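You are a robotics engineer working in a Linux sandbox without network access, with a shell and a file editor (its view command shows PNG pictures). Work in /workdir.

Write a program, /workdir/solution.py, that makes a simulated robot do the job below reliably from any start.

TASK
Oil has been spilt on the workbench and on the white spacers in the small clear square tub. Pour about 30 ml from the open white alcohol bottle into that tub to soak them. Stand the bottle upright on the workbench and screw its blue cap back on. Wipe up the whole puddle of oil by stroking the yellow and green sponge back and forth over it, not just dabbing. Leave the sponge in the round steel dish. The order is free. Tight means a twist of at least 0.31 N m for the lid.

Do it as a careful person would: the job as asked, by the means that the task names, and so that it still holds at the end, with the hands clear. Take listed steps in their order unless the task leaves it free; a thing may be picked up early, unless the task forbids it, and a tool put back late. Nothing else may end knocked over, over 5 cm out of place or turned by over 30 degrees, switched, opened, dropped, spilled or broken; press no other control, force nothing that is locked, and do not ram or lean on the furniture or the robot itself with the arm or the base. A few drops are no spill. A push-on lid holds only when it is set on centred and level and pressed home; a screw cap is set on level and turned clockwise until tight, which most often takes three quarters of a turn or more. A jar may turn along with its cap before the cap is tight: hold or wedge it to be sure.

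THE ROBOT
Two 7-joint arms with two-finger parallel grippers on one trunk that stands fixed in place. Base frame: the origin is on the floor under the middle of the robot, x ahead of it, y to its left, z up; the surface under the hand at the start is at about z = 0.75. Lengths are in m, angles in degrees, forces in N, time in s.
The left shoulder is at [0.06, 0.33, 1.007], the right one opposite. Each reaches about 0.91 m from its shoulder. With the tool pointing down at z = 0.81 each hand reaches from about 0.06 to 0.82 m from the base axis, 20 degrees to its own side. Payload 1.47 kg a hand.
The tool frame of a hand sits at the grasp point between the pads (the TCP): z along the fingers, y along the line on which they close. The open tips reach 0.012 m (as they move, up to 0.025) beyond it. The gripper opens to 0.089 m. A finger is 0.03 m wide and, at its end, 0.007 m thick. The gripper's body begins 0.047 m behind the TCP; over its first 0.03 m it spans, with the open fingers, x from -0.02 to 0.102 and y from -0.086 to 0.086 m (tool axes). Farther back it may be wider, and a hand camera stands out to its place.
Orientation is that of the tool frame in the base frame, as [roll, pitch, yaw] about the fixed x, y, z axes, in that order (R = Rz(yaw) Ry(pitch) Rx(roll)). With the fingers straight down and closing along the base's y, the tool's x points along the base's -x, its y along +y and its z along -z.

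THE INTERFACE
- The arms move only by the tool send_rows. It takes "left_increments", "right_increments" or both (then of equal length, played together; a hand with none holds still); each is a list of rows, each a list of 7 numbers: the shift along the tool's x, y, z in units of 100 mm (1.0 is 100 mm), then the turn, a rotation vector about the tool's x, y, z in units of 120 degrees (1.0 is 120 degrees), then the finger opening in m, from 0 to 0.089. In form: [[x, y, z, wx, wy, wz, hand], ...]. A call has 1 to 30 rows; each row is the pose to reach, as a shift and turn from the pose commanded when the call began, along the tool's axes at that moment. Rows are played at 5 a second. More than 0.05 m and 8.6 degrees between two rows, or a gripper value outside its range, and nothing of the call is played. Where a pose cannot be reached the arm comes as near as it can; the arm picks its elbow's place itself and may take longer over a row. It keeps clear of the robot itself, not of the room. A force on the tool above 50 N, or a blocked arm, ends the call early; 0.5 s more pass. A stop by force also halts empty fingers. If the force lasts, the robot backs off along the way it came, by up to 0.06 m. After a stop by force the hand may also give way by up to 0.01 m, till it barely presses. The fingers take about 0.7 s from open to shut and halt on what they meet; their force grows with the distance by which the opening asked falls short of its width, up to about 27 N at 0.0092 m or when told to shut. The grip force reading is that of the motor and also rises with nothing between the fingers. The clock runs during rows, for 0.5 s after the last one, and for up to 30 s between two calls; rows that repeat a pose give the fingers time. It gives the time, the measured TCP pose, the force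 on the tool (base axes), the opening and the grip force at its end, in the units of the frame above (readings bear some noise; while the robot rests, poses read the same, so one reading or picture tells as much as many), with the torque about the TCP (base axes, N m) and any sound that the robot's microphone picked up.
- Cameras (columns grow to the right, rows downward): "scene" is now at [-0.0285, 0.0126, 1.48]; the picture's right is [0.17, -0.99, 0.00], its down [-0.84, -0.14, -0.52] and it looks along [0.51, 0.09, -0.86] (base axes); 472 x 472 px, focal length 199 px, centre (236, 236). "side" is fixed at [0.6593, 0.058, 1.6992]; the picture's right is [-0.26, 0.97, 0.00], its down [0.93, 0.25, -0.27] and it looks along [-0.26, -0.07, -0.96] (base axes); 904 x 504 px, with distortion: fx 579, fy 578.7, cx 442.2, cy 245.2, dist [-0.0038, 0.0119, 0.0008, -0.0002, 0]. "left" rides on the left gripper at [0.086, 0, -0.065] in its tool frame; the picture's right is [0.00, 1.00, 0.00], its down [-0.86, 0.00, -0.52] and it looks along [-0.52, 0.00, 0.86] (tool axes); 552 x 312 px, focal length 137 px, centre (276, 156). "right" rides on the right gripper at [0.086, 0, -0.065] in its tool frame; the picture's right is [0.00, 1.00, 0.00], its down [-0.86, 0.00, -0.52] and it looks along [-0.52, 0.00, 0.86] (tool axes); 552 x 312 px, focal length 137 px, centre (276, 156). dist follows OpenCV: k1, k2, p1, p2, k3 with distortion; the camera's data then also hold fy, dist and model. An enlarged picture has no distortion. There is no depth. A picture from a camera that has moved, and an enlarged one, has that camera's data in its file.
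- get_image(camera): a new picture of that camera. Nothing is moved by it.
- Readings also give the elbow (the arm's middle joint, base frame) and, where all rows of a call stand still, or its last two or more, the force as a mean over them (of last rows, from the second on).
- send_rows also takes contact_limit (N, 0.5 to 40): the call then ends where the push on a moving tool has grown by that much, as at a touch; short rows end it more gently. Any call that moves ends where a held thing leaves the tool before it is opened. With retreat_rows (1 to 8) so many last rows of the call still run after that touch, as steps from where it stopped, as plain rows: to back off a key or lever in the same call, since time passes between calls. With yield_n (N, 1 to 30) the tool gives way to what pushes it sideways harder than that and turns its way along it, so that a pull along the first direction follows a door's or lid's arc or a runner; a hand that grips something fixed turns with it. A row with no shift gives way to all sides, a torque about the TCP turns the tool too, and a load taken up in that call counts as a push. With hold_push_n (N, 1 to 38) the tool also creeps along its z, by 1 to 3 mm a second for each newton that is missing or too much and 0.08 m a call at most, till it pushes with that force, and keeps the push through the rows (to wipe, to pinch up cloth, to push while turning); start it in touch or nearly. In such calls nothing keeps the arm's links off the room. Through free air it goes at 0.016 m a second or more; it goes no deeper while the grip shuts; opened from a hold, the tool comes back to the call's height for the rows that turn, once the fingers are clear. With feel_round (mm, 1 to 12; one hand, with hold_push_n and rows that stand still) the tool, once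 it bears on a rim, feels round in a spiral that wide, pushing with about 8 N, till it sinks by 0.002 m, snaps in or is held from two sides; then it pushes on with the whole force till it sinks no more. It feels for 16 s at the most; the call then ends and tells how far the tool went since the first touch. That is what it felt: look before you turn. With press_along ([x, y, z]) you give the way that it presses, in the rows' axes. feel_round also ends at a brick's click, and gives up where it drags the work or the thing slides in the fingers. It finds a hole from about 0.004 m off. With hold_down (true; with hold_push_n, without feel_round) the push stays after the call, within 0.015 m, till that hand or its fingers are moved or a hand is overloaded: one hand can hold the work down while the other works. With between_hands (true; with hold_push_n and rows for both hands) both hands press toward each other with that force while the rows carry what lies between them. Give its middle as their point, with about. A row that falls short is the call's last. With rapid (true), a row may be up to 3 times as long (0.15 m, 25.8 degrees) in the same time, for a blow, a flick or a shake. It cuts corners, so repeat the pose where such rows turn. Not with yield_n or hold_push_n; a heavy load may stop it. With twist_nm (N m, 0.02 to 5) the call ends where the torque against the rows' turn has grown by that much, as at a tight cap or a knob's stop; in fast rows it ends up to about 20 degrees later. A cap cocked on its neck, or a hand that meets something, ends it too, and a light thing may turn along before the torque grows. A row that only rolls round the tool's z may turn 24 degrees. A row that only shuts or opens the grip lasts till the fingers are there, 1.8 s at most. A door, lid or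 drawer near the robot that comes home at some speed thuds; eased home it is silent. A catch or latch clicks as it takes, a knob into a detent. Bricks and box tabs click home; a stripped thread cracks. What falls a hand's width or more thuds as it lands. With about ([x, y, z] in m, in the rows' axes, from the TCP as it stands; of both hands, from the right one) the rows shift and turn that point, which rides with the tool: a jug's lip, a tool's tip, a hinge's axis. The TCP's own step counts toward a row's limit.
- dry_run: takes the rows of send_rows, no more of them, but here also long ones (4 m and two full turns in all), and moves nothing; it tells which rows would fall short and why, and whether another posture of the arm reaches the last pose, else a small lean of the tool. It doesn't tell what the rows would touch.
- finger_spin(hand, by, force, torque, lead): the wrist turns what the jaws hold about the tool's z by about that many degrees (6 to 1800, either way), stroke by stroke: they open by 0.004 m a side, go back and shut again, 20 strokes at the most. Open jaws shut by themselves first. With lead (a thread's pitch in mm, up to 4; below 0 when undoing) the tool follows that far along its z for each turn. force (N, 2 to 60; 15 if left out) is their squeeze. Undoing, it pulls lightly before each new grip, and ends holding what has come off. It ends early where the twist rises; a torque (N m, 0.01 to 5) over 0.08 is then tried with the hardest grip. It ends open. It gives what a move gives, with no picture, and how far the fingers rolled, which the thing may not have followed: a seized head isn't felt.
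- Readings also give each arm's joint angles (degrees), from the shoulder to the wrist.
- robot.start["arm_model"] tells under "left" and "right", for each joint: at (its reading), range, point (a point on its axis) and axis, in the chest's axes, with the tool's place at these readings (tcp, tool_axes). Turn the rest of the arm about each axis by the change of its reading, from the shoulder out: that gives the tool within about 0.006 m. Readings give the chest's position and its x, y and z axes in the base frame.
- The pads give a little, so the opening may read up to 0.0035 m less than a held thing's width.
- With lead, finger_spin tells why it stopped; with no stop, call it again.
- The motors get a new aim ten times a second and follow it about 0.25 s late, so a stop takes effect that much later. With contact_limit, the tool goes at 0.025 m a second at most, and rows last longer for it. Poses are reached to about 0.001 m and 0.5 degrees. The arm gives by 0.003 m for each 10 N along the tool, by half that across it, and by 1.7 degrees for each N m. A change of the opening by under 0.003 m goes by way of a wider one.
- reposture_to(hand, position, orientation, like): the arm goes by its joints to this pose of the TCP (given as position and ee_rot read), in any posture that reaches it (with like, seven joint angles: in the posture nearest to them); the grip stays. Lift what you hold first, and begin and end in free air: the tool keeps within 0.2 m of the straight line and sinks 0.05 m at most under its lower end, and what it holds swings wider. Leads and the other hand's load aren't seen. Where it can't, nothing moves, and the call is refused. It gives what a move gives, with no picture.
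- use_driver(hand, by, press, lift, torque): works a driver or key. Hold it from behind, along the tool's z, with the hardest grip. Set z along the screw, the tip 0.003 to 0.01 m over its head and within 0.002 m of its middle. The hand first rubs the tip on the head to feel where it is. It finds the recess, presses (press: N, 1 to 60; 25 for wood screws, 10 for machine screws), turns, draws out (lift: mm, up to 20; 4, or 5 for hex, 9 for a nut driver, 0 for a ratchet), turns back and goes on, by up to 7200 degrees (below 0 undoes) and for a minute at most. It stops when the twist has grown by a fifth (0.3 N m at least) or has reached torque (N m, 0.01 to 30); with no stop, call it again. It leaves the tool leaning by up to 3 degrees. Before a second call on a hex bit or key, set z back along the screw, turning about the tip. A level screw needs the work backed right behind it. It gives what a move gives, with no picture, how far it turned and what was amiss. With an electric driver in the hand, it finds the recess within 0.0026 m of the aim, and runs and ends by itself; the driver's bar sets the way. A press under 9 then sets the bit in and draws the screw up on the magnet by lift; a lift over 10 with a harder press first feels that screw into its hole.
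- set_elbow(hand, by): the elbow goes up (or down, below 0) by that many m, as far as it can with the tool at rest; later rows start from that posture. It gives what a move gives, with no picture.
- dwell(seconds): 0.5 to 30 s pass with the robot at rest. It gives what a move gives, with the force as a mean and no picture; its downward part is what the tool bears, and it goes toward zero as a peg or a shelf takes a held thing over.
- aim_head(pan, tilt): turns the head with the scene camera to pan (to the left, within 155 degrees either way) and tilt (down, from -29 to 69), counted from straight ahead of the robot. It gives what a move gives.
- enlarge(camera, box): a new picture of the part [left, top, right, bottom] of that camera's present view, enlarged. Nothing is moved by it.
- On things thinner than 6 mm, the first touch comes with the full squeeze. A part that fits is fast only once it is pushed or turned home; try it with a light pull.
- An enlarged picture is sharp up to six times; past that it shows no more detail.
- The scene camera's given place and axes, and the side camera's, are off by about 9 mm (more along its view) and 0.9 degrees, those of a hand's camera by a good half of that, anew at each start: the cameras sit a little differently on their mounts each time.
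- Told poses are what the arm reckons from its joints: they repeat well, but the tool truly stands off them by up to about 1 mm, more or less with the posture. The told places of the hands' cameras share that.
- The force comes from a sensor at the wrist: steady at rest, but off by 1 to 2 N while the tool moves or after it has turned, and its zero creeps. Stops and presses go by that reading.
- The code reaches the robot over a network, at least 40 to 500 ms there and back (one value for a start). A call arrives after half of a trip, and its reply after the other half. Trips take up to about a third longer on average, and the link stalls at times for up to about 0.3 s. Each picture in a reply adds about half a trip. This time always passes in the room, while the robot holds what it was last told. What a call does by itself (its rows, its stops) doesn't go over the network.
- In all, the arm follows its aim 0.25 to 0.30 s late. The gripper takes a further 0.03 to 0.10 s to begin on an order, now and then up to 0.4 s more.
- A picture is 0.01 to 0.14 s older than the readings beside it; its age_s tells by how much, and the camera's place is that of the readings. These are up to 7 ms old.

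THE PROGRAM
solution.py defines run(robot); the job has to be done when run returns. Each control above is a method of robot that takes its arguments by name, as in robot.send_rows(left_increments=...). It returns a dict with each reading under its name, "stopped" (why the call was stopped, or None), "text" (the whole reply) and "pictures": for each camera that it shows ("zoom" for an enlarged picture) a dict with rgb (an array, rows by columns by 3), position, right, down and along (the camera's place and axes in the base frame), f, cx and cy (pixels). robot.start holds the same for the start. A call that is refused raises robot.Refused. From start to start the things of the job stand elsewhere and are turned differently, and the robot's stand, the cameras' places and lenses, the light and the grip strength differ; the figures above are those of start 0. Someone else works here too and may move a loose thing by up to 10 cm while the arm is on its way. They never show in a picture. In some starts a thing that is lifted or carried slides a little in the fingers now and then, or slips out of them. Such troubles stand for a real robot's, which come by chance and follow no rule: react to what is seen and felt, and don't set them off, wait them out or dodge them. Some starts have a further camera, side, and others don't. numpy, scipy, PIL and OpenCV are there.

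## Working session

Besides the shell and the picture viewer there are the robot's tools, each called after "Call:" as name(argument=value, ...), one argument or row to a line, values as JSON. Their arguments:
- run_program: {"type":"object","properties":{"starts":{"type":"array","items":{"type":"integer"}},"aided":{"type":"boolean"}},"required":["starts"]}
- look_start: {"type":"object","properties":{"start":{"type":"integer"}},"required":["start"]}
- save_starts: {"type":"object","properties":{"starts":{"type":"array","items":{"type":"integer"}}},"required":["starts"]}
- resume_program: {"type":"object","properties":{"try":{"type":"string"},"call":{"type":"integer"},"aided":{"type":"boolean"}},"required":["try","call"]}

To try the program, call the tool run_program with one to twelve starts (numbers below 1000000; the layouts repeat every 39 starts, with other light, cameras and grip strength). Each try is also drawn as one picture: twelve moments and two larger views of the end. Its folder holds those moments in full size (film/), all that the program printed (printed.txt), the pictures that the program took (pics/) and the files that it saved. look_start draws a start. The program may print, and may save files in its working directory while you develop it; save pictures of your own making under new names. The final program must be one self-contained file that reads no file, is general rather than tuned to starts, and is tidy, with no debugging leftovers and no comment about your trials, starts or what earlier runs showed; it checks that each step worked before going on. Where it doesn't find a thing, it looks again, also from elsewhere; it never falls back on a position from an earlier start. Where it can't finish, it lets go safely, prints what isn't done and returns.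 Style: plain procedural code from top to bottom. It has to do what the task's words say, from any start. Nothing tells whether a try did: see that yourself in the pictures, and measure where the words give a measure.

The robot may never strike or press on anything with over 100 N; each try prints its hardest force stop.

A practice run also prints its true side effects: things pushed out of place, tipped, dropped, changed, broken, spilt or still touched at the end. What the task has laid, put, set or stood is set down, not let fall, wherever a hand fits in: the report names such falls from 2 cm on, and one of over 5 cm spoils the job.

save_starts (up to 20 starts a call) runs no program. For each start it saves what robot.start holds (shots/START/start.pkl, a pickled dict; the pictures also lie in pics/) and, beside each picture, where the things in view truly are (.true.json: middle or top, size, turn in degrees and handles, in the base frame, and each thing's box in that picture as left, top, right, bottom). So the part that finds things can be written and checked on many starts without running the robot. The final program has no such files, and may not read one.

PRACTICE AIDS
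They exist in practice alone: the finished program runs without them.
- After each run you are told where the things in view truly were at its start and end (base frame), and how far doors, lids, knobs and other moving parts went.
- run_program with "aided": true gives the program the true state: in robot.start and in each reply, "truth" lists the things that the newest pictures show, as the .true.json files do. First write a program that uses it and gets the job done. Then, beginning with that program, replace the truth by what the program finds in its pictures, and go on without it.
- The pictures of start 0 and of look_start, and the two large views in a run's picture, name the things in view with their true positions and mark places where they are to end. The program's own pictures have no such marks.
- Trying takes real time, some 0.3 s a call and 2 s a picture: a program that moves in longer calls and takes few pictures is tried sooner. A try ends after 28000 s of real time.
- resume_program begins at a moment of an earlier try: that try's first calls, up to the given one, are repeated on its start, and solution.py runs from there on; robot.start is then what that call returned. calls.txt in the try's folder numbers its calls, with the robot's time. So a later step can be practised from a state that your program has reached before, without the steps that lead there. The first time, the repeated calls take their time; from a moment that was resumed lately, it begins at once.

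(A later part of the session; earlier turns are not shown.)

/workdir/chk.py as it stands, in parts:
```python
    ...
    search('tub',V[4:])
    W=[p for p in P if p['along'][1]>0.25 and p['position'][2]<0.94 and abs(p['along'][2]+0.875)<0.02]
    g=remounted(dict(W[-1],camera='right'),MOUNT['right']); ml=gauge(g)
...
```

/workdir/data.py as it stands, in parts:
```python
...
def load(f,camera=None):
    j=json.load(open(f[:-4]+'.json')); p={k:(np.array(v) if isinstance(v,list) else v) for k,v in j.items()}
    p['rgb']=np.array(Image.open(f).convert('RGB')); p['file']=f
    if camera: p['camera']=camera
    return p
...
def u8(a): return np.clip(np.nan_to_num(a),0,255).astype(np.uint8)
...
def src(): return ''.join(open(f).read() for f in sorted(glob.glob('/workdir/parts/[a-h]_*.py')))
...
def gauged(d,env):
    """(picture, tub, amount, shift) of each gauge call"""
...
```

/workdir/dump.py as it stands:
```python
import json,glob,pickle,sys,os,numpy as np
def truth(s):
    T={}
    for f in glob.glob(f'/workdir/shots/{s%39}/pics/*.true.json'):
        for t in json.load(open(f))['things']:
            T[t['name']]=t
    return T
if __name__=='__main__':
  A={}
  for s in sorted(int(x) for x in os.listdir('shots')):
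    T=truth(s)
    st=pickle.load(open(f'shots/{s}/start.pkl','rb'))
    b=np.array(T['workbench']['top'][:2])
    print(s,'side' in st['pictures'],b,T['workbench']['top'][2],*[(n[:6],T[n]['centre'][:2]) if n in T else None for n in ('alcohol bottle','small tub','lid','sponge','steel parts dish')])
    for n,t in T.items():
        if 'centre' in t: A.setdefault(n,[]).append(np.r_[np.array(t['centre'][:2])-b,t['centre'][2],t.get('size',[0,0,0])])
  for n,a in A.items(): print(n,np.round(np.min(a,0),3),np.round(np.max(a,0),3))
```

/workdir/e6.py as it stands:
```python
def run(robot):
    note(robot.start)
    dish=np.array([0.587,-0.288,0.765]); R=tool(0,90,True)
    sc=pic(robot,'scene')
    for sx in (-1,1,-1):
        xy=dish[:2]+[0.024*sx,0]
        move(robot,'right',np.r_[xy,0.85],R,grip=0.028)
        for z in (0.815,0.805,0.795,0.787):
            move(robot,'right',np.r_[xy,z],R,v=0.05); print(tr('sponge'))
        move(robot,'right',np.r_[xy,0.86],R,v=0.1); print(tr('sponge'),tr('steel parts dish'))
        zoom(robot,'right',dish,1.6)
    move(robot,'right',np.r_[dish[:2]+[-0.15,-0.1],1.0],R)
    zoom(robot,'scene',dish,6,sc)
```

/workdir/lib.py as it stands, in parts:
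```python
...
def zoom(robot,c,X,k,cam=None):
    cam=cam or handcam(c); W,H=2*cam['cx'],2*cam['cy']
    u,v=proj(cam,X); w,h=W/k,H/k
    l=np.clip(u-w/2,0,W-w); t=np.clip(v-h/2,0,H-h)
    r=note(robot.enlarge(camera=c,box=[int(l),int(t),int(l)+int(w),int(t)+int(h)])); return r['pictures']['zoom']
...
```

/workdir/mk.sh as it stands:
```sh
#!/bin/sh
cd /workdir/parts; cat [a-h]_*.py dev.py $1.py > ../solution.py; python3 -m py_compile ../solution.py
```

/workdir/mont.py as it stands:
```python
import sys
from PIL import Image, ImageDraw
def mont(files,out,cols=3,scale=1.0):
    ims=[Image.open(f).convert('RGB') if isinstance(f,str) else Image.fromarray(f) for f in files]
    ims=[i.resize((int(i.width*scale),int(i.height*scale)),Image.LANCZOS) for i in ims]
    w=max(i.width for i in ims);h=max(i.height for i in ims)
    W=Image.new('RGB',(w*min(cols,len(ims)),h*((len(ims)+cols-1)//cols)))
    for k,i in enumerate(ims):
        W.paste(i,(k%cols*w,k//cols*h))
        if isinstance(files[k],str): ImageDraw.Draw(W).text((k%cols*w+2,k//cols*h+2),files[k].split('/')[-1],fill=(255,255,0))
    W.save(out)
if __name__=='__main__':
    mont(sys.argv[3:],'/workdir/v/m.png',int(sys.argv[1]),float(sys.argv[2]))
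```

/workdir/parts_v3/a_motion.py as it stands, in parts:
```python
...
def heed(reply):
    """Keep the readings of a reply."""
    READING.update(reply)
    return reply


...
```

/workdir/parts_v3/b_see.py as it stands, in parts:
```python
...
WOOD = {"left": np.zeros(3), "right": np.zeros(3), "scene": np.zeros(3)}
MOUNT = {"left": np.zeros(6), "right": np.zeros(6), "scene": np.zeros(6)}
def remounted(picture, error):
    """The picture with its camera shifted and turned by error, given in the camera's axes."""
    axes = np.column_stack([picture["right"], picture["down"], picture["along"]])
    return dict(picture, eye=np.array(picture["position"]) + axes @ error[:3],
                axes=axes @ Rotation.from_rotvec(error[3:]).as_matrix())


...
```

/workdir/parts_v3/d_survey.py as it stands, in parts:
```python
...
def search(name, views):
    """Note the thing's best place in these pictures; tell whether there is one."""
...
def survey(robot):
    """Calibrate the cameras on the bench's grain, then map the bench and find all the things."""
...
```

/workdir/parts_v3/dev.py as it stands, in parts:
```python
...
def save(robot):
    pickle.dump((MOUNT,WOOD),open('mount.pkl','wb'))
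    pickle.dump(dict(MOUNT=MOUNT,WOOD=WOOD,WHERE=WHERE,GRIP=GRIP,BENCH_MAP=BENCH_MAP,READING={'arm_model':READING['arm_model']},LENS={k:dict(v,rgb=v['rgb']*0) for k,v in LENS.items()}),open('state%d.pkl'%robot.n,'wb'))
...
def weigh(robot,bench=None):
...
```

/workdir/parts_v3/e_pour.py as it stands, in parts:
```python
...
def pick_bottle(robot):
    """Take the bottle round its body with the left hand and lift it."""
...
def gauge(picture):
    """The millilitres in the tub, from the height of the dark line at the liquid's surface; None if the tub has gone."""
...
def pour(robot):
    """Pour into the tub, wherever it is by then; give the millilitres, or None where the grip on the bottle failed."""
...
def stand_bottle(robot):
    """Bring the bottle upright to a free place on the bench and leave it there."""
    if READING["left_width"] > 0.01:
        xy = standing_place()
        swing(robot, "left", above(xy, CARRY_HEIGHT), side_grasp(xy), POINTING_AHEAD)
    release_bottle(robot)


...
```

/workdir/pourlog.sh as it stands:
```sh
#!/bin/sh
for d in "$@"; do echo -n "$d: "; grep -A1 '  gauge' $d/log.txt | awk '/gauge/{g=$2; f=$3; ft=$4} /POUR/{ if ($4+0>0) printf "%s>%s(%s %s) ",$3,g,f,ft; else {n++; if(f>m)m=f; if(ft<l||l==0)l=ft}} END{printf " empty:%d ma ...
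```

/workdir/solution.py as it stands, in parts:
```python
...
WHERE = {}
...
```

View /workdir/v/m.png

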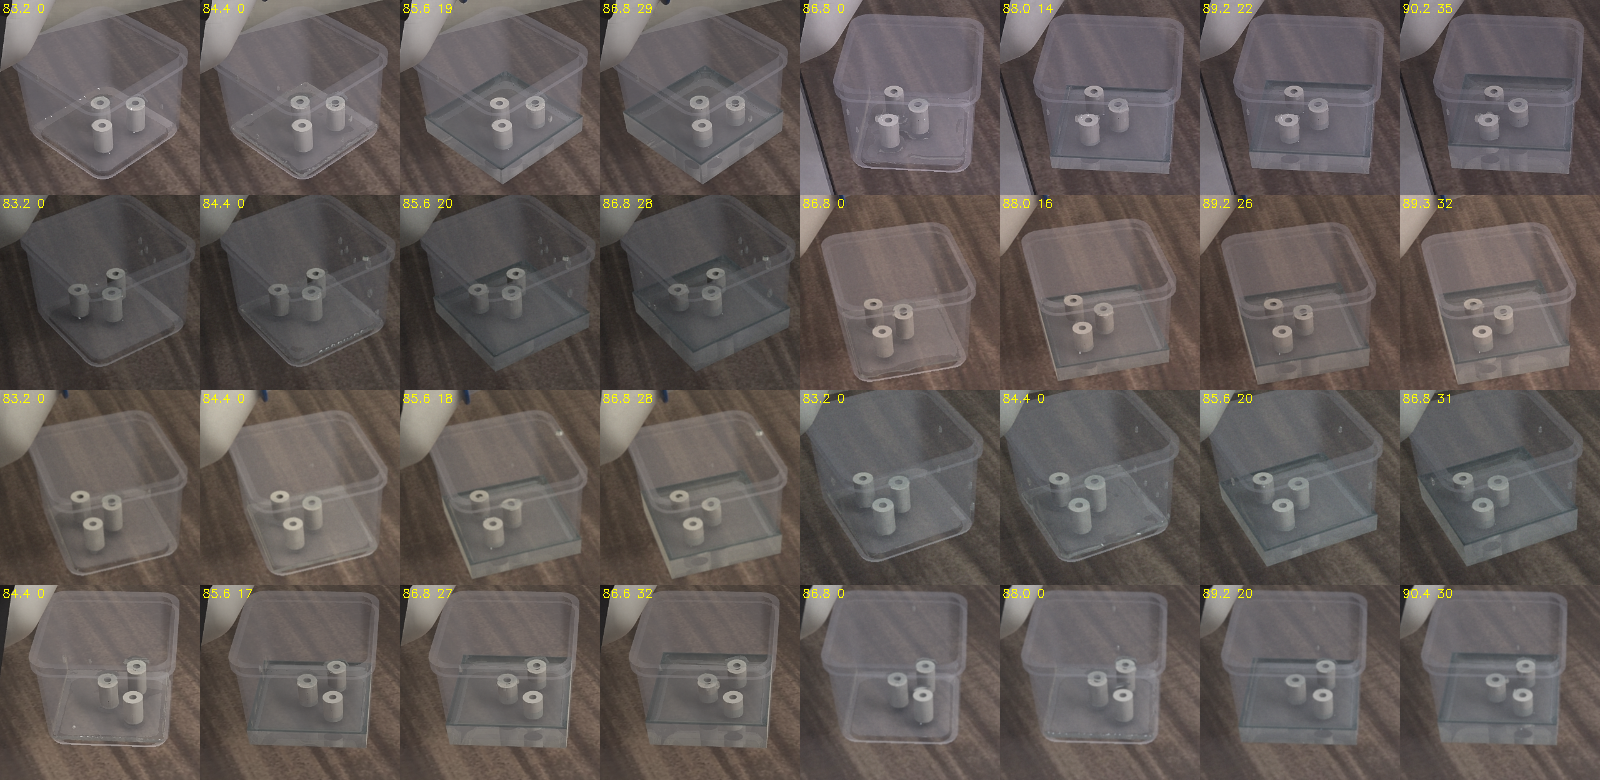

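View /workdir/v/m2.png

```text
The path /workdir/v/m2.png does not exist. Please provide a valid path.
```

```bash
cd /workdir; sed -i "s/p\['position'\]\[2\]<0.94 and abs(p\['along'\]\[2\]+0.875)<0.02/abs(p['position'][2]-0.927)<0.004 and abs(p['along'][2]+0.875)<0.01/" chk.py; rm -f v/m.png; python3 chk.py runs/043_*
```

```text
runs/043_start5077 29.2 10 1552
runs/043_start5275 29.2 10 1551
runs/043_start5473 35.2 13 1556
runs/043_start5711 27.8 11 1558
runs/043_start5946 30.6 14 1540
runs/043_start6142 31.0 11 1544
runs/043_start6380 30.3 10 1554
runs/043_start6654 33.1 11 1561
runs/043_start6928 29.2 13 1568
runs/043_start7125 28.5 10 1550
runs/043_start7399 29.6 10 1583
runs/043_start7673 33.1 16 1560
```

View /workdir/v/m.png

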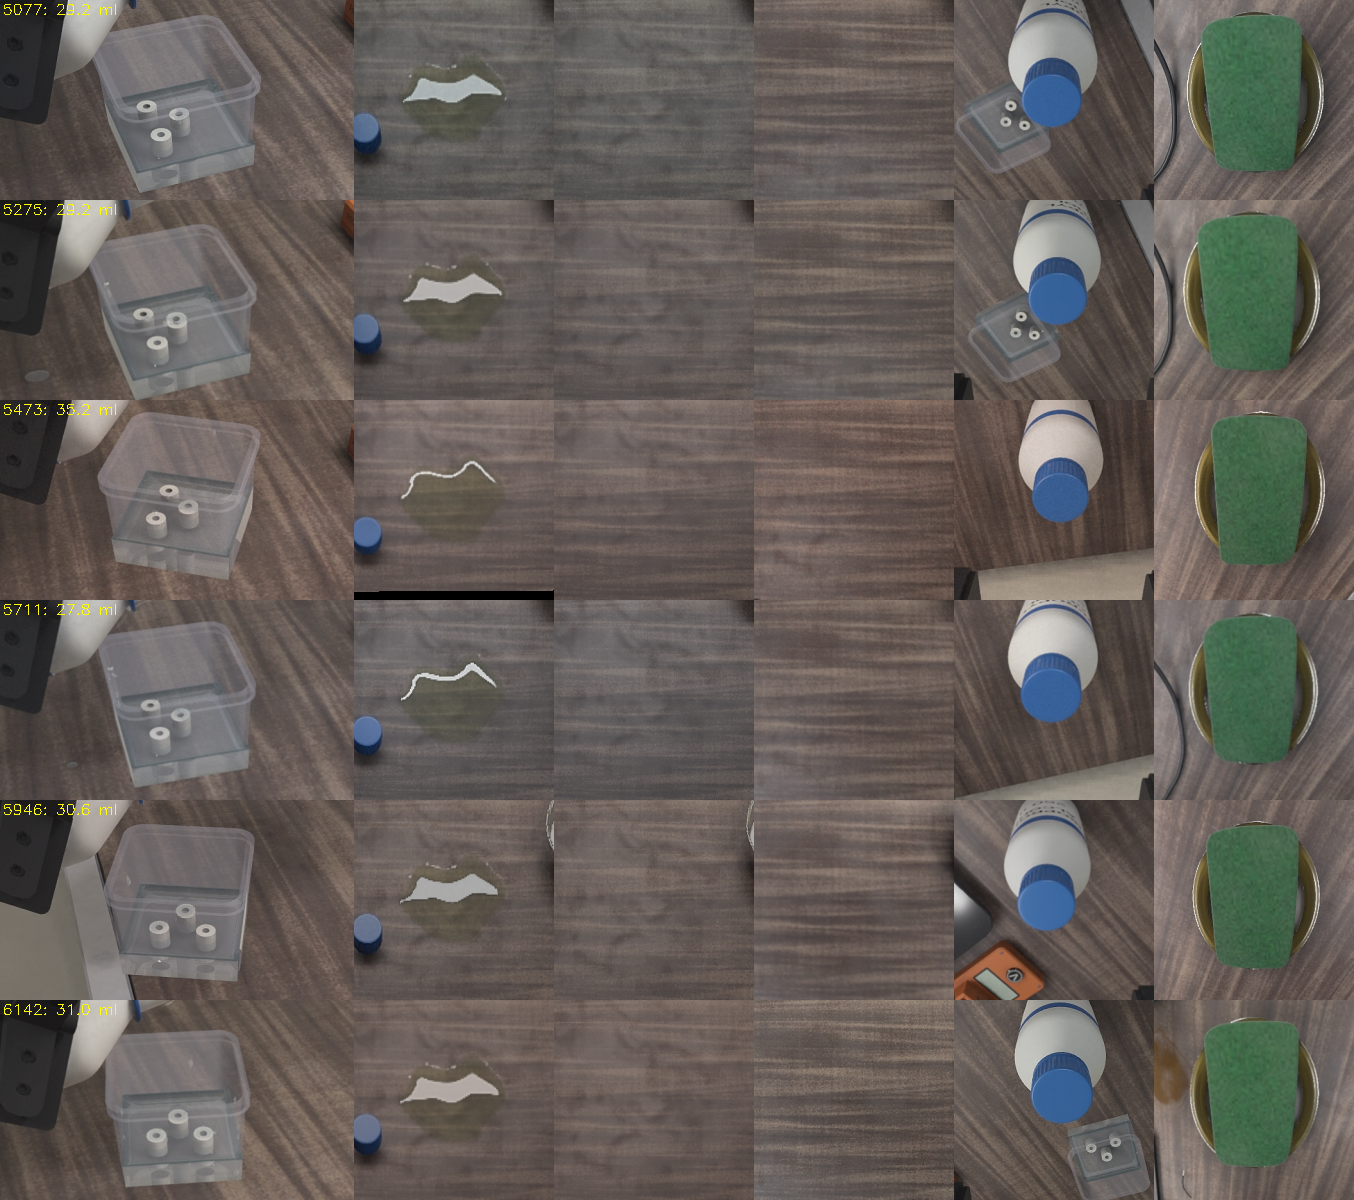

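View /workdir/v/m2.png

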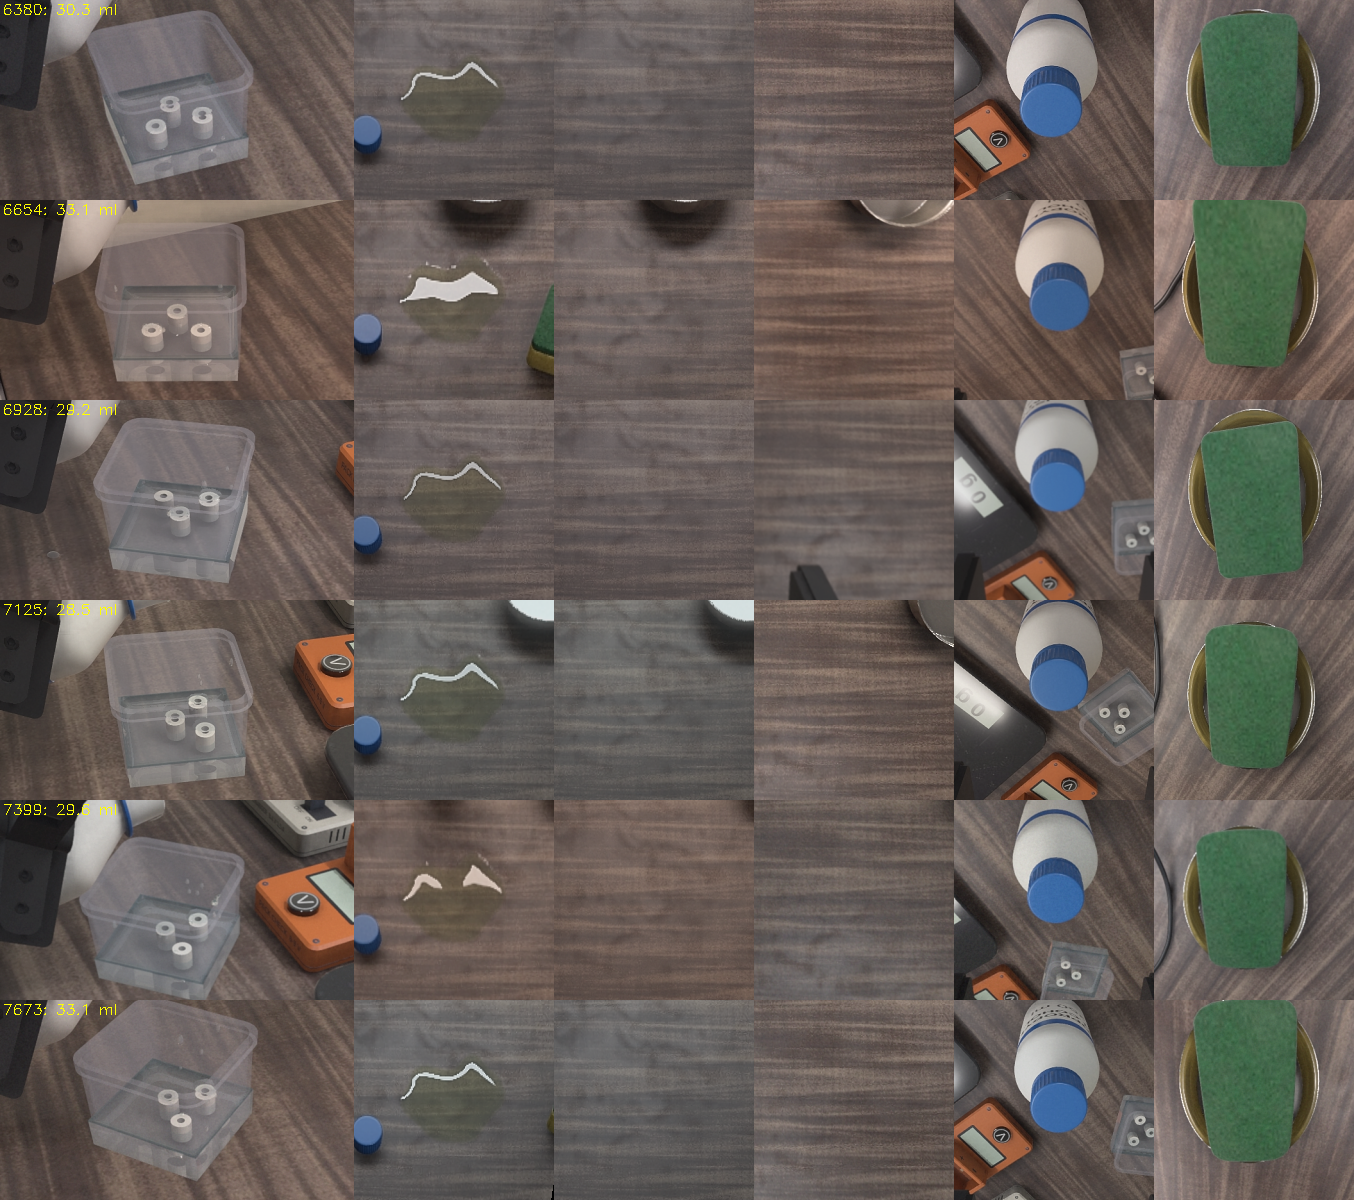

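```bash
cd /workdir; cat > t26.py <<'EOF'
from data import *
import cv2,sys
def W(d):
    P=[load(f) for f in sorted(glob.glob(d+'/pics/*zoom.png'))[9:]]
    return [p for p in P if p['along'][1]>0.25 and abs(p['position'][2]-0.927)<0.004 and abs(p['along'][2]+0.875)<0.01]
def lit(a): return u8(a*min(2,100/a.mean()))
if __name__=='__main__':
    rows=[np.hstack([lit(p['rgb'][:,:400]) for p in W('runs/043_start%d'%n)[-4:]]) for n in (5275,5711,6928)]
    d='runs/043_start6142'; fs=sorted(glob.glob(d+'/pics/*zoom.png'))
    last=[lit(load(fs[8])['rgb'][:,76:476]),lit(load(fs[-1])['rgb'][:,:400])]
    for n in (6654,6928):
        last.append(cv2.resize(np.array(Image.open('runs/043_start%d/film.png'%n).convert('RGB'))[620:776,860:1060],(400,312)))
    Image.fromarray(np.vstack(rows+[np.hstack(last)])).save('v/m.png')
EOF
python3 t26.py
```

```text
(no output)
```

View /workdir/v/m.png

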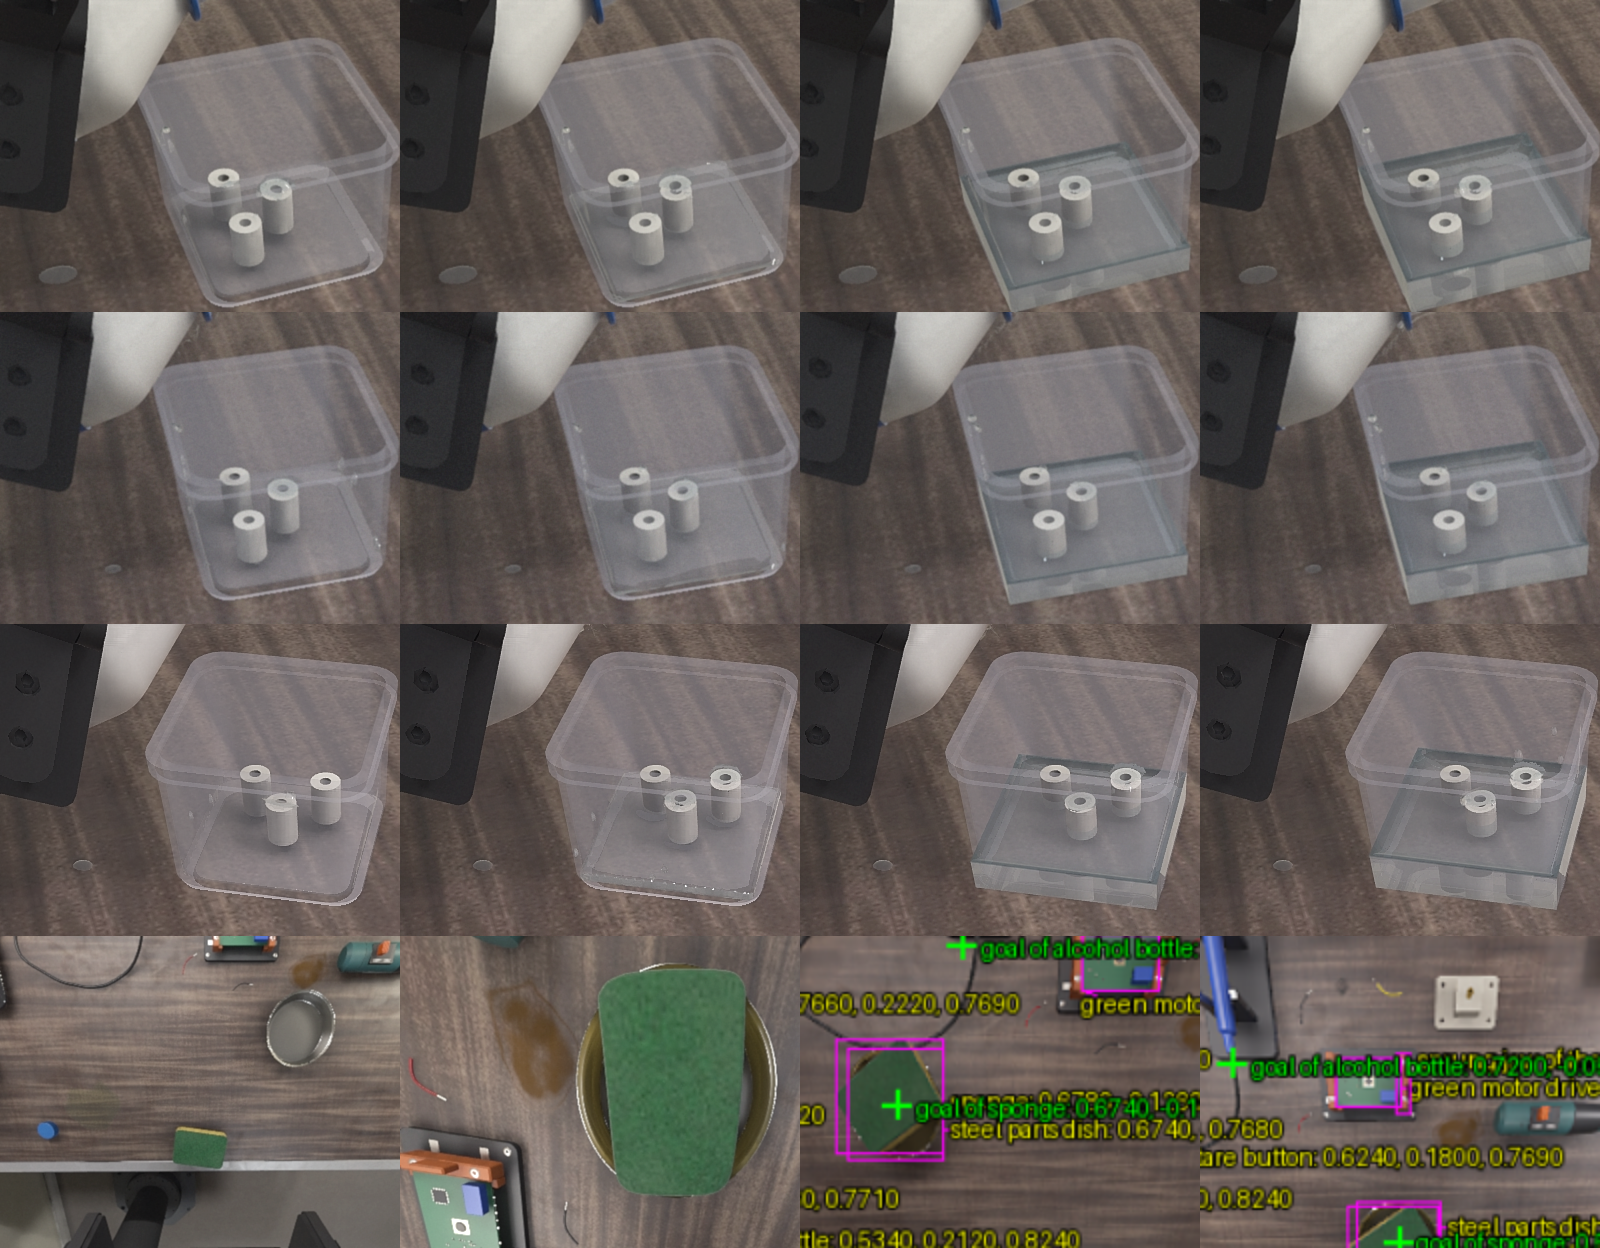

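```bash
cd /workdir; cat > t27.py <<'EOF'
from data import *
from t26 import W
import sys
def log(*a): pass
exec(src())
for d in sys.argv[1:]:
    a,b=pickle.load(open(d+'/mount.pkl','rb')); MOUNT.update(a); WOOD.update(b)
    fs=sorted(glob.glob(d+'/pics/*zoom.png'))
    V=[remounted(load(f,c),MOUNT[c]) for f,c in zip(fs,'left right left right scene scene scene left right'.split())]
    search('tub',V[4:])
    print(d,len(W(d)),[round(float(gauge(remounted(dict(p,camera='right'),MOUNT['right']))),1) for p in W(d)[-5:]])
EOF
python3 t27.py runs/043_*; ls runs/*/scale.png | wc -l; ./pourlog.sh $(dirname $(ls runs/*/scale.png))| cut -c1-170; python3 mont.py 6 0.4 runs/*/scale.png
```

```text
runs/043_start5077 10 [0.0, 0.0, 0.0, 19.5, 29.2]
runs/043_start5275 10 [0.0, 0.0, 0.0, 18.4, 29.2]
runs/043_start5473 13 [0.0, 0.0, 18.1, 24.4, 35.2]
runs/043_start5711 11 [0.0, 0.0, 0.0, 17.1, 27.8]
runs/043_start5946 14 [0.0, 0.0, 15.0, 26.5, 30.6]
runs/043_start6142 11 [0.0, 0.0, 15.7, 26.1, 31.0]
runs/043_start6380 10 [0.0, 0.0, 0.0, 19.1, 30.3]
runs/043_start6654 11 [0.0, 0.0, 17.4, 28.2, 33.1]
runs/043_start6928 13 [0.0, 0.0, 0.0, 21.6, 29.2]
runs/043_start7125 10 [0.0, 0.0, 0.0, 17.1, 28.5]
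runs/043_start7399 10 [0.0, 0.0, 0.0, 21.2, 29.6]
runs/043_start7673 16 [0.0, 0.0, 13.2, 24.4, 33.1]
7
runs/018_start3:  empty:0 max  foot 
runs/019_start3:  empty:0 max  foot 
runs/020_start26: 85.6>22.6(0.059 0.133) 86.4>28.4(0.061 0.138)  empty:8 max 0.011 foot 0.126
runs/020_start34: 85.6>26.8(0.040 0.149) 85.5>27.9(0.040 0.149)  empty:8 max 0.010 foot 0.127
runs/023_start11: 85.6>16.4(0.063 0.134) 86.8>26.1(0.065 0.133) 86.9>30.6(0.066 0.133)  empty:8 max 0.005 foot 0.125
runs/023_start15: 84.4>13.9(0.055 0.146) 85.6>23.7(0.066 0.146) 86.1>30.6(0.066 0.146)  empty:7 max 0.006 foot 0.132
runs/023_start32: 85.6>19.1(0.058 0.149) 86.8>29.9(0.066 0.146)  empty:8 max 0.012 foot 0.122
```

View /workdir/v/m.png

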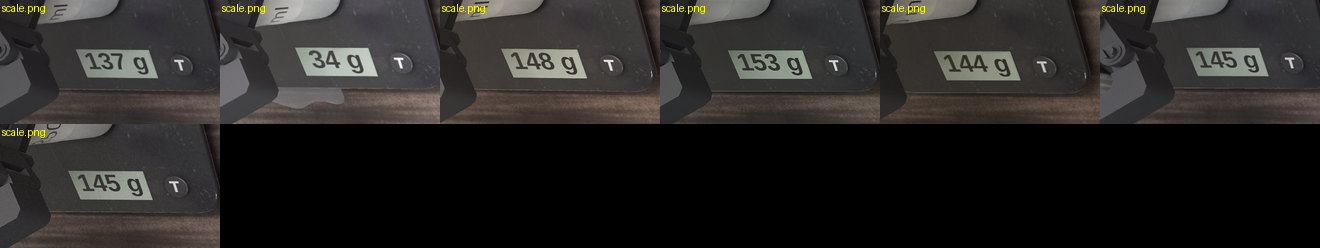

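```bash
cd /workdir; ls runs/*/*scale*.png runs/*/*weigh*.png 2>/dev/null; grep -l weigh parts/s*.py; grep -h -i "POUR\|gauge" runs/018_start3/log.txt runs/019_start3/log.txt | tail -8; cat parts/s5.py | head -30
```

```text
runs/013_start4/scale32.png
runs/013_start4/scale96.png
runs/013_start9/scale28.png
runs/013_start9/scale92.png
runs/014_start3/scale16.png
runs/018_start3/scale.png
runs/019_start3/scale.png
runs/020_start26/scale.png
runs/020_start34/scale.png
runs/023_start11/scale.png
runs/023_start15/scale.png
runs/023_start32/scale.png
parts/s2.py
parts/s3.py
parts/s4.py
POUR tilt 77.5 fit 0.008 h 3.2 poured 0.0
POUR tilt 80.0 fit 0.004 h 3.2 poured 0.0
POUR tilt 82.5 fit 0.010 h 3.2 poured 0.0
POUR tilt 85.0 fit 0.043 h 2.8 poured 0.0
POUR tilt 86.2 fit 0.096 h 8.8 poured 16.9
POUR tilt 86.5 fit 0.097 h 11.4 poured 24.5
POUR tilt 87.1 fit 0.099 h 13.0 poured 29.2
== pour -> 29.16000000000001
def main(robot):
    restore(STATE); heed(robot.start); GRIP['left']=0
    def t(name,*a,**k):
        try: swing(robot,'left',*a,**k); print(name,'ok')
        except robot.Refused as e: print(name,e)
    p,R=pose('left')
    t('up',p+0.05*UP,R,wrist=(60,-30,-30))
    t('side',p+[0,0.1,0.05],R,wrist=(0,-30,0))
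    t('high58',*pouring_pose(58,0.15))
    t('high40',*pouring_pose(40,0.1))
    t('high20',*pouring_pose(20,0.1))
    t('high40',*pouring_pose(40,0.1))
    t('high58',*pouring_pose(58,0.1))
```

```bash
cd /workdir; python3 mont.py 5 0.4 runs/013_start4/scale32.png runs/013_start4/scale96.png runs/013_start9/scale28.png runs/013_start9/scale92.png runs/014_start3/scale16.png; grep -n "TUB_FLOOR =\|TUB_FLOOR=" runs/02[03]_start{11,26}/solution.py 2>/dev/null; python3 - <<'EOF'
from data import *
from t26 import W
def log(*a): pass
exec(src())
for d in ['runs/020_start26','runs/020_start34','runs/023_start11','runs/023_start15','runs/023_start32']:
    G=gauged(d,globals()); WHERE['tub']=G[-1][1]; print(d,G[-1][2],gauge(G[-1][0]),G[-1][0]['position'])
EOF
```

```text
runs/023_start11/solution.py:506:TUB_WIDTH, TUB_FLOOR = 0.059, 0.005
runs/020_start26 28.4 26.455599999999997 [0.6196 0.0755 0.927 ]
runs/020_start34 27.9 20.189799999999995 [0.4008 0.1817 0.9277]
runs/023_start11 30.6 30.632799999999992 [0.332  0.1004 0.9275]
runs/023_start15 30.6 30.632799999999992 [ 0.3522 -0.0722  0.9266]
runs/023_start32 29.9 29.936599999999995 [0.3998 0.0699 0.9272]
```

View /workdir/v/m.png

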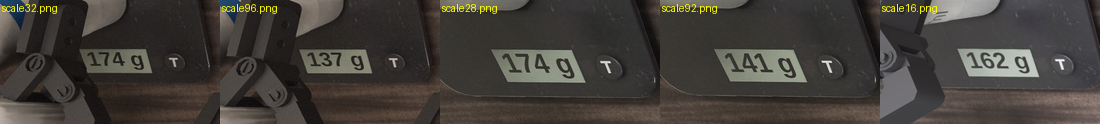

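```bash
cd /workdir; tail -22 runs/019_start3/solution.py | cut -c1-200; cat runs/019_start3/printed.txt | head -30; ls runs/019_start3 | tr '\n' ' '; grep -v '^#\|>>' runs/019_start3/log.txt | head -40; ls -d runs/01[3-9]* runs/02[0-3]* | tr '\n' ' '; grep -il "densit\|0\.79\|0\.786" *.py parts*/*.py
```

```text
    move(robot,'left',above(xy,CARRY_HEIGHT),R,speed=0.08)
    park(robot,'right')
    swing(robot,'left',*pouring_pose(SAFE_TILT,0.09))
def run(robot):
    robot=Logged(robot)
    try: main(robot)
    except Exception as e: log(traceback.format_exc()); print('EXC',repr(e))
def main(robot):
    heed(robot.start); LENS.update(robot.start['pictures'])
    xy=np.array([0.53,0.15]); bench=np.array([0.77,-0.1]); WHERE['tub']=np.array([0.5,0.42]),0
    swing(robot,'right',*rest_pose('right'))
    swing(robot,'left',above(xy,0.25),side_grasp(xy),wrist=(0,-30,0))
    move(robot,'left',above(xy,0.08)); set_fingers(robot,'left',0)
    robot.get_image(camera='left')
    move(robot,'left',above(xy,CARRY_HEIGHT),speed=0.08)
    swing(robot,'left',*pouring_pose(58,0.09))
    for a,b in ((58,84),(84,86),(86,88),(88,90),(90,110),(110,130)):
        play(robot,{'left':[pouring_pose(t,0.09) for t in np.linspace(a,b,12)]}); robot.dwell(seconds=4)
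    play(robot,{'left':[pouring_pose(t,0.09) for t in np.linspace(130,58,20)]})
    robot.get_image(camera='left')
    weigh(robot,bench)
    robot.get_image(camera='left')
calls.txt film film.png log.txt pics printed.txt scale.png solution.py runs/013_start4 runs/013_start9 runs/014_start3 runs/015_start26 runs/015_start3 runs/016_start3 runs/017_start26 runs/017_start3 runs/018_start3 runs/019_start3 runs/020_start26 runs/020_start34 runs/021_start26 runs/022_start26 runs/023_start11 runs/023_start15 runs/023_start32 runs/023_start38 e5.py
e6.py
```

```bash
cd /workdir; grep -i -n "densit\|0\.79\|0\.786" e5.py e6.py | cut -c1-160; cat > parts/s12.py <<'EOF'
POUR_ML=66
def main(robot):
    heed(robot.start); survey(robot); save(robot); pick_bottle(robot); print(pour(robot)); weigh(robot); stand_bottle(robot)
EOF
./mk.sh s12
```

```text
e5.py:15:    move(robot,'right',np.r_[c[:2],0.786],contact_limit=4)
e5.py:22:    move(robot,'right',np.r_[pud[:2]+[0,-0.06],0.795],R)
e5.py:38:    for z in (0.82,0.81,0.805,0.80,0.795,0.791):
e6.py:8:        for z in (0.815,0.805,0.795,0.787):
```

Call:
run_program(
  starts=[11],
)

```text
start 11: the program ran to its end; ended at 199 s after 99 calls; force stops 0; side effects: none; picture: runs/044_start11/film.png
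truly, at the start (base frame, m): alcohol bottle middle [0.399, 0.103, 0.824], turned -70.0 degrees; small tub middle [0.377, 0.351, 0.771], turned 58.0 degrees; workbench top [0.72, -0.15, 0.75], turned -90.0 degrees; sponge middle [0.441, -0.317, 0.766]; steel parts dish middle [0.582, -0.069, 0.765], turned 8.0 degrees; lid middle [0.41, 0.04, 0.758], turned -90.0 degrees; checker button middle [0.632, 0.272, 0.768], slid to -0.0 (shut 0.0, open 0.002); bench scale tare button middle [0.624, 0.08, 0.769], slid to -0.0 (shut 0.0, open 0.002); pack checker middle [0.666, 0.272, 0.769], turned -90.0 degrees; bench scale middle [0.71, 0.135, 0.759], turned -90.0 degrees
truly, at the end (base frame, m): alcohol bottle middle [0.536, 0.212, 0.824], turned -68.0 degrees; small tub middle [0.377, 0.351, 0.771], turned 58.0 degrees; workbench top [0.72, -0.15, 0.75], turned -90.0 degrees; sponge middle [0.441, -0.317, 0.766]; steel parts dish middle [0.582, -0.069, 0.765], turned 8.0 degrees; checker button middle [0.632, 0.272, 0.768], slid to -0.0 (shut 0.0, open 0.002); bench scale tare button middle [0.624, 0.08, 0.769], slid to -0.0 (shut 0.0, open 0.002); pack checker middle [0.666, 0.272, 0.769], turned -90.0 degrees; bench scale middle [0.71, 0.135, 0.759], turned -90.0 degrees; charger switch middle [0.692, 0.363, 0.772], slid to 0.0 (shut 0.0, open 0.01); lid middle [0.41, 0.04, 0.758], turned -90.0 degrees; pack charger middle [0.711, 0.4, 0.769], turned -90.0 degrees; wire offcut middle [0.635, -0.31, 0.751], turned -69.0 degrees; battery pack middle [0.835, 0.2, 0.786], turned -83.0 degrees; wire offcut middle [0.664, -0.226, 0.751], turned -33.0 degrees; green motor driver board middle [0.7, -0.305, 0.775], turned -90.0 degrees
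truly, parts that move: checker button slides from 0 (shut) to 2 (open) mm: -0 at the start, -0 to -0 on the way, -0 at the end; bench scale tare button slides from 0 (shut) to 2 (open) mm: -0 at the start, -0 to -0 on the way, -0 at the end; sprung jaw of the board holder slides from 0 (shut) to 14 (open) mm: 3.8 at the start, 3.8 to 3.8 on the way, 3.8 at the end; rotary tool switch slides from 0 (shut) to 10 (open) mm: 0 at the start, 0 to 0 on the way, 0 at the end; charger switch slides from 0 (shut) to 10 (open) mm: 0 at the start, 0 to 0 on the way, 0 at the end; top drawer unit drawer slides from 0 (shut) to 455 (open) mm: 0 at the start, 0 to 0 on the way, 0 at the end; soldering station switch slides from 0 (shut) to 10 (open) mm: 0 at the start, 0 to 0 on the way, 0 at the end
66.83519999999997
```

```bash
cd /workdir; cp solution_v043.py solution.py; ./pourlog.sh runs/044_*; python3 - <<'EOF'
from data import *
from t26 import W,lit
P=W('runs/044_start11')
Image.fromarray(np.hstack([lit(P[-5]['rgb']),lit(P[-1]['rgb']),np.array(Image.open('runs/044_start11/scale.png'))])).save('v/m.png')
EOF
```

```text
runs/044_start11: 85.6>17.1(0.061 0.134) 86.8>26.8(0.065 0.134) 88.0>40.4(0.067 0.135) 89.2>49.4(0.071 0.134) 90.4>61.3(0.067 0.132) 90.6>66.8(0.066 0.132)  empty:8 max 0.009 foot 0.126
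```

View /workdir/v/m.png

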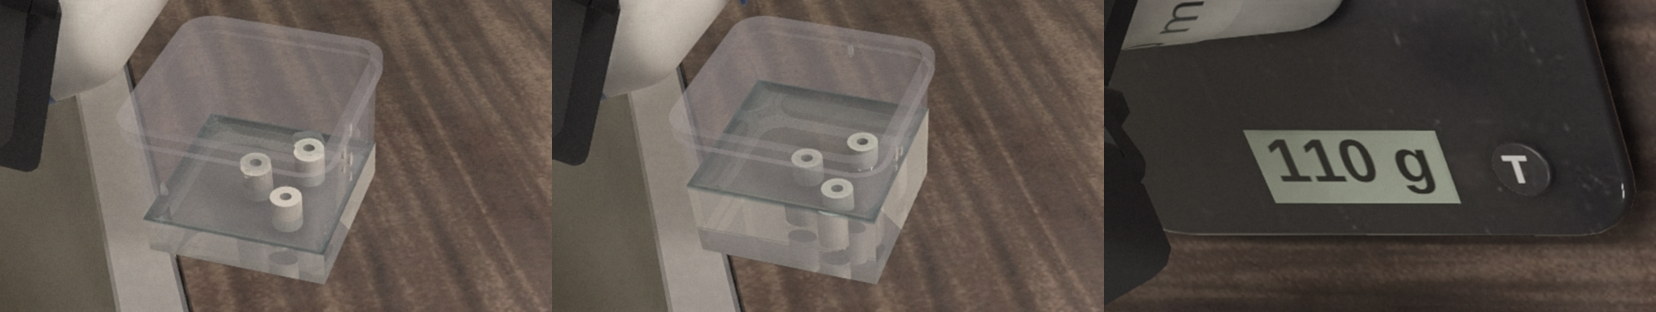

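```bash
cd /workdir; python3 - <<'EOF'
from data import *
import cv2
from t26 import W,lit
ims=[]
for d in sorted(glob.glob('runs/030_*')+glob.glob('runs/037_*')+glob.glob('runs/04[012]_*')):
    P=W(d)
    if not P: continue
    im=cv2.resize(lit(P[-1]['rgb'])[110:],(320,117),interpolation=cv2.INTER_AREA); cv2.putText(im,d[5:].replace('_start',' '),(2,12),0,0.4,(255,255,0)); ims.append(im)
ims+=[ims[0]*0]*(-len(ims)%5)
Image.fromarray(np.vstack([np.hstack(ims[i:i+5]) for i in range(0,len(ims),5)])).save('v/m.png')
EOF
```

```text
(no output)
```

View /workdir/v/m.png

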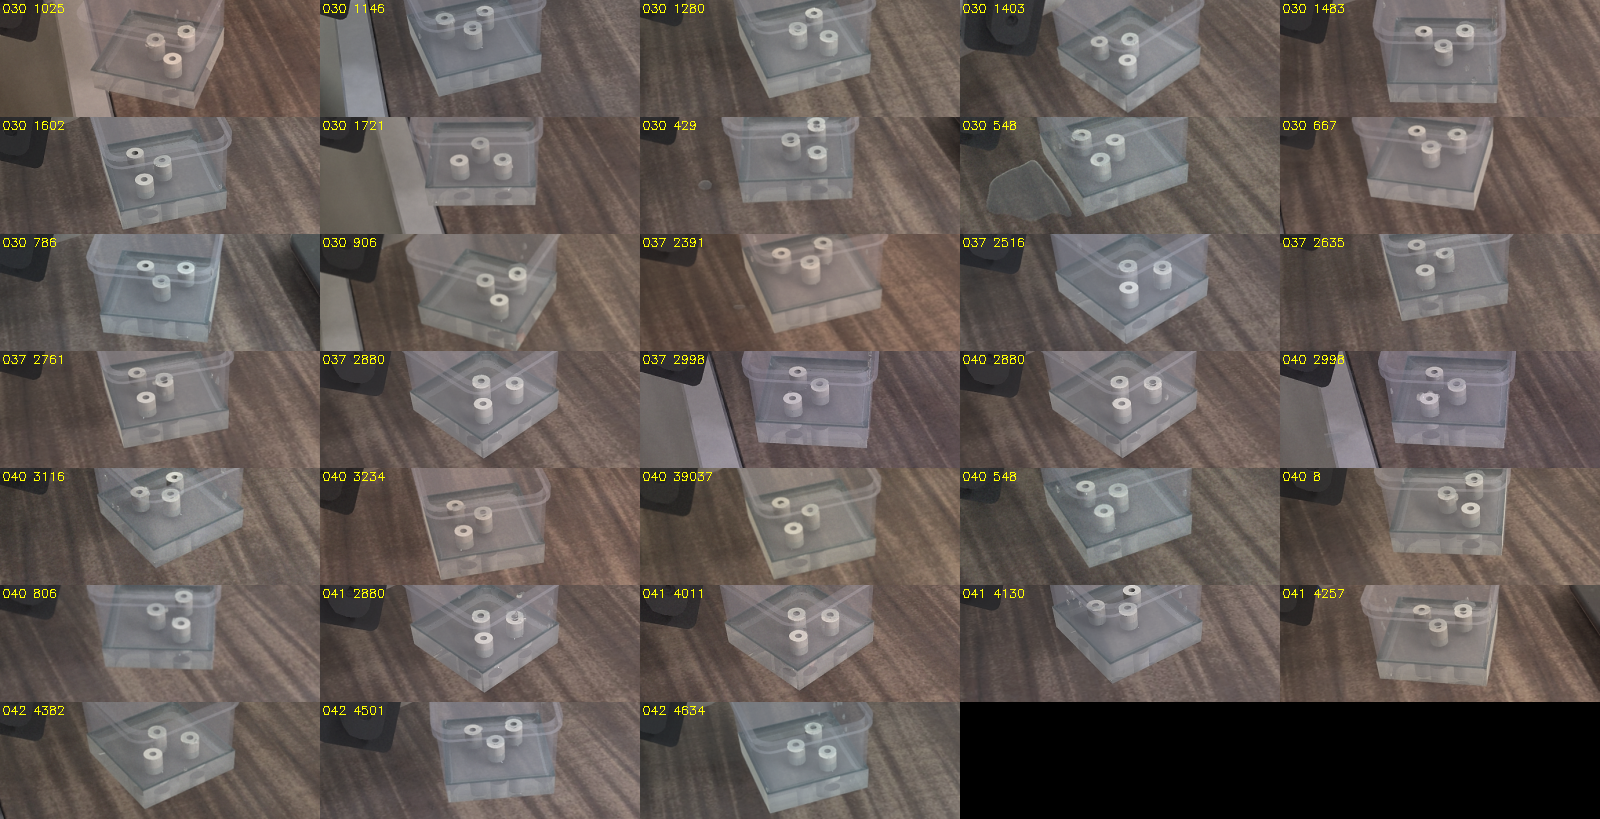

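```bash
cd /workdir; python3 - <<'EOF'
from data import *
import cv2
from t26 import lit
ims=[]
for d in sorted(glob.glob('runs/043_*')):
    p=load(sorted(glob.glob(d+'/pics/*zoom.png'))[-2]); s=200/p['f']
    im=cv2.warpAffine(lit(p['rgb']),np.array([[s,0,130-s*p['cx']],[0,s,250-s*p['cy']]]),(260,300))
    cv2.putText(im,d[14:],(2,12),0,0.4,(255,255,0)); ims.append(im)
Image.fromarray(np.vstack([np.hstack(ims[i:i+6]) for i in (0,6)])).save('v/m.png')
EOF
```

```text
(no output)
```

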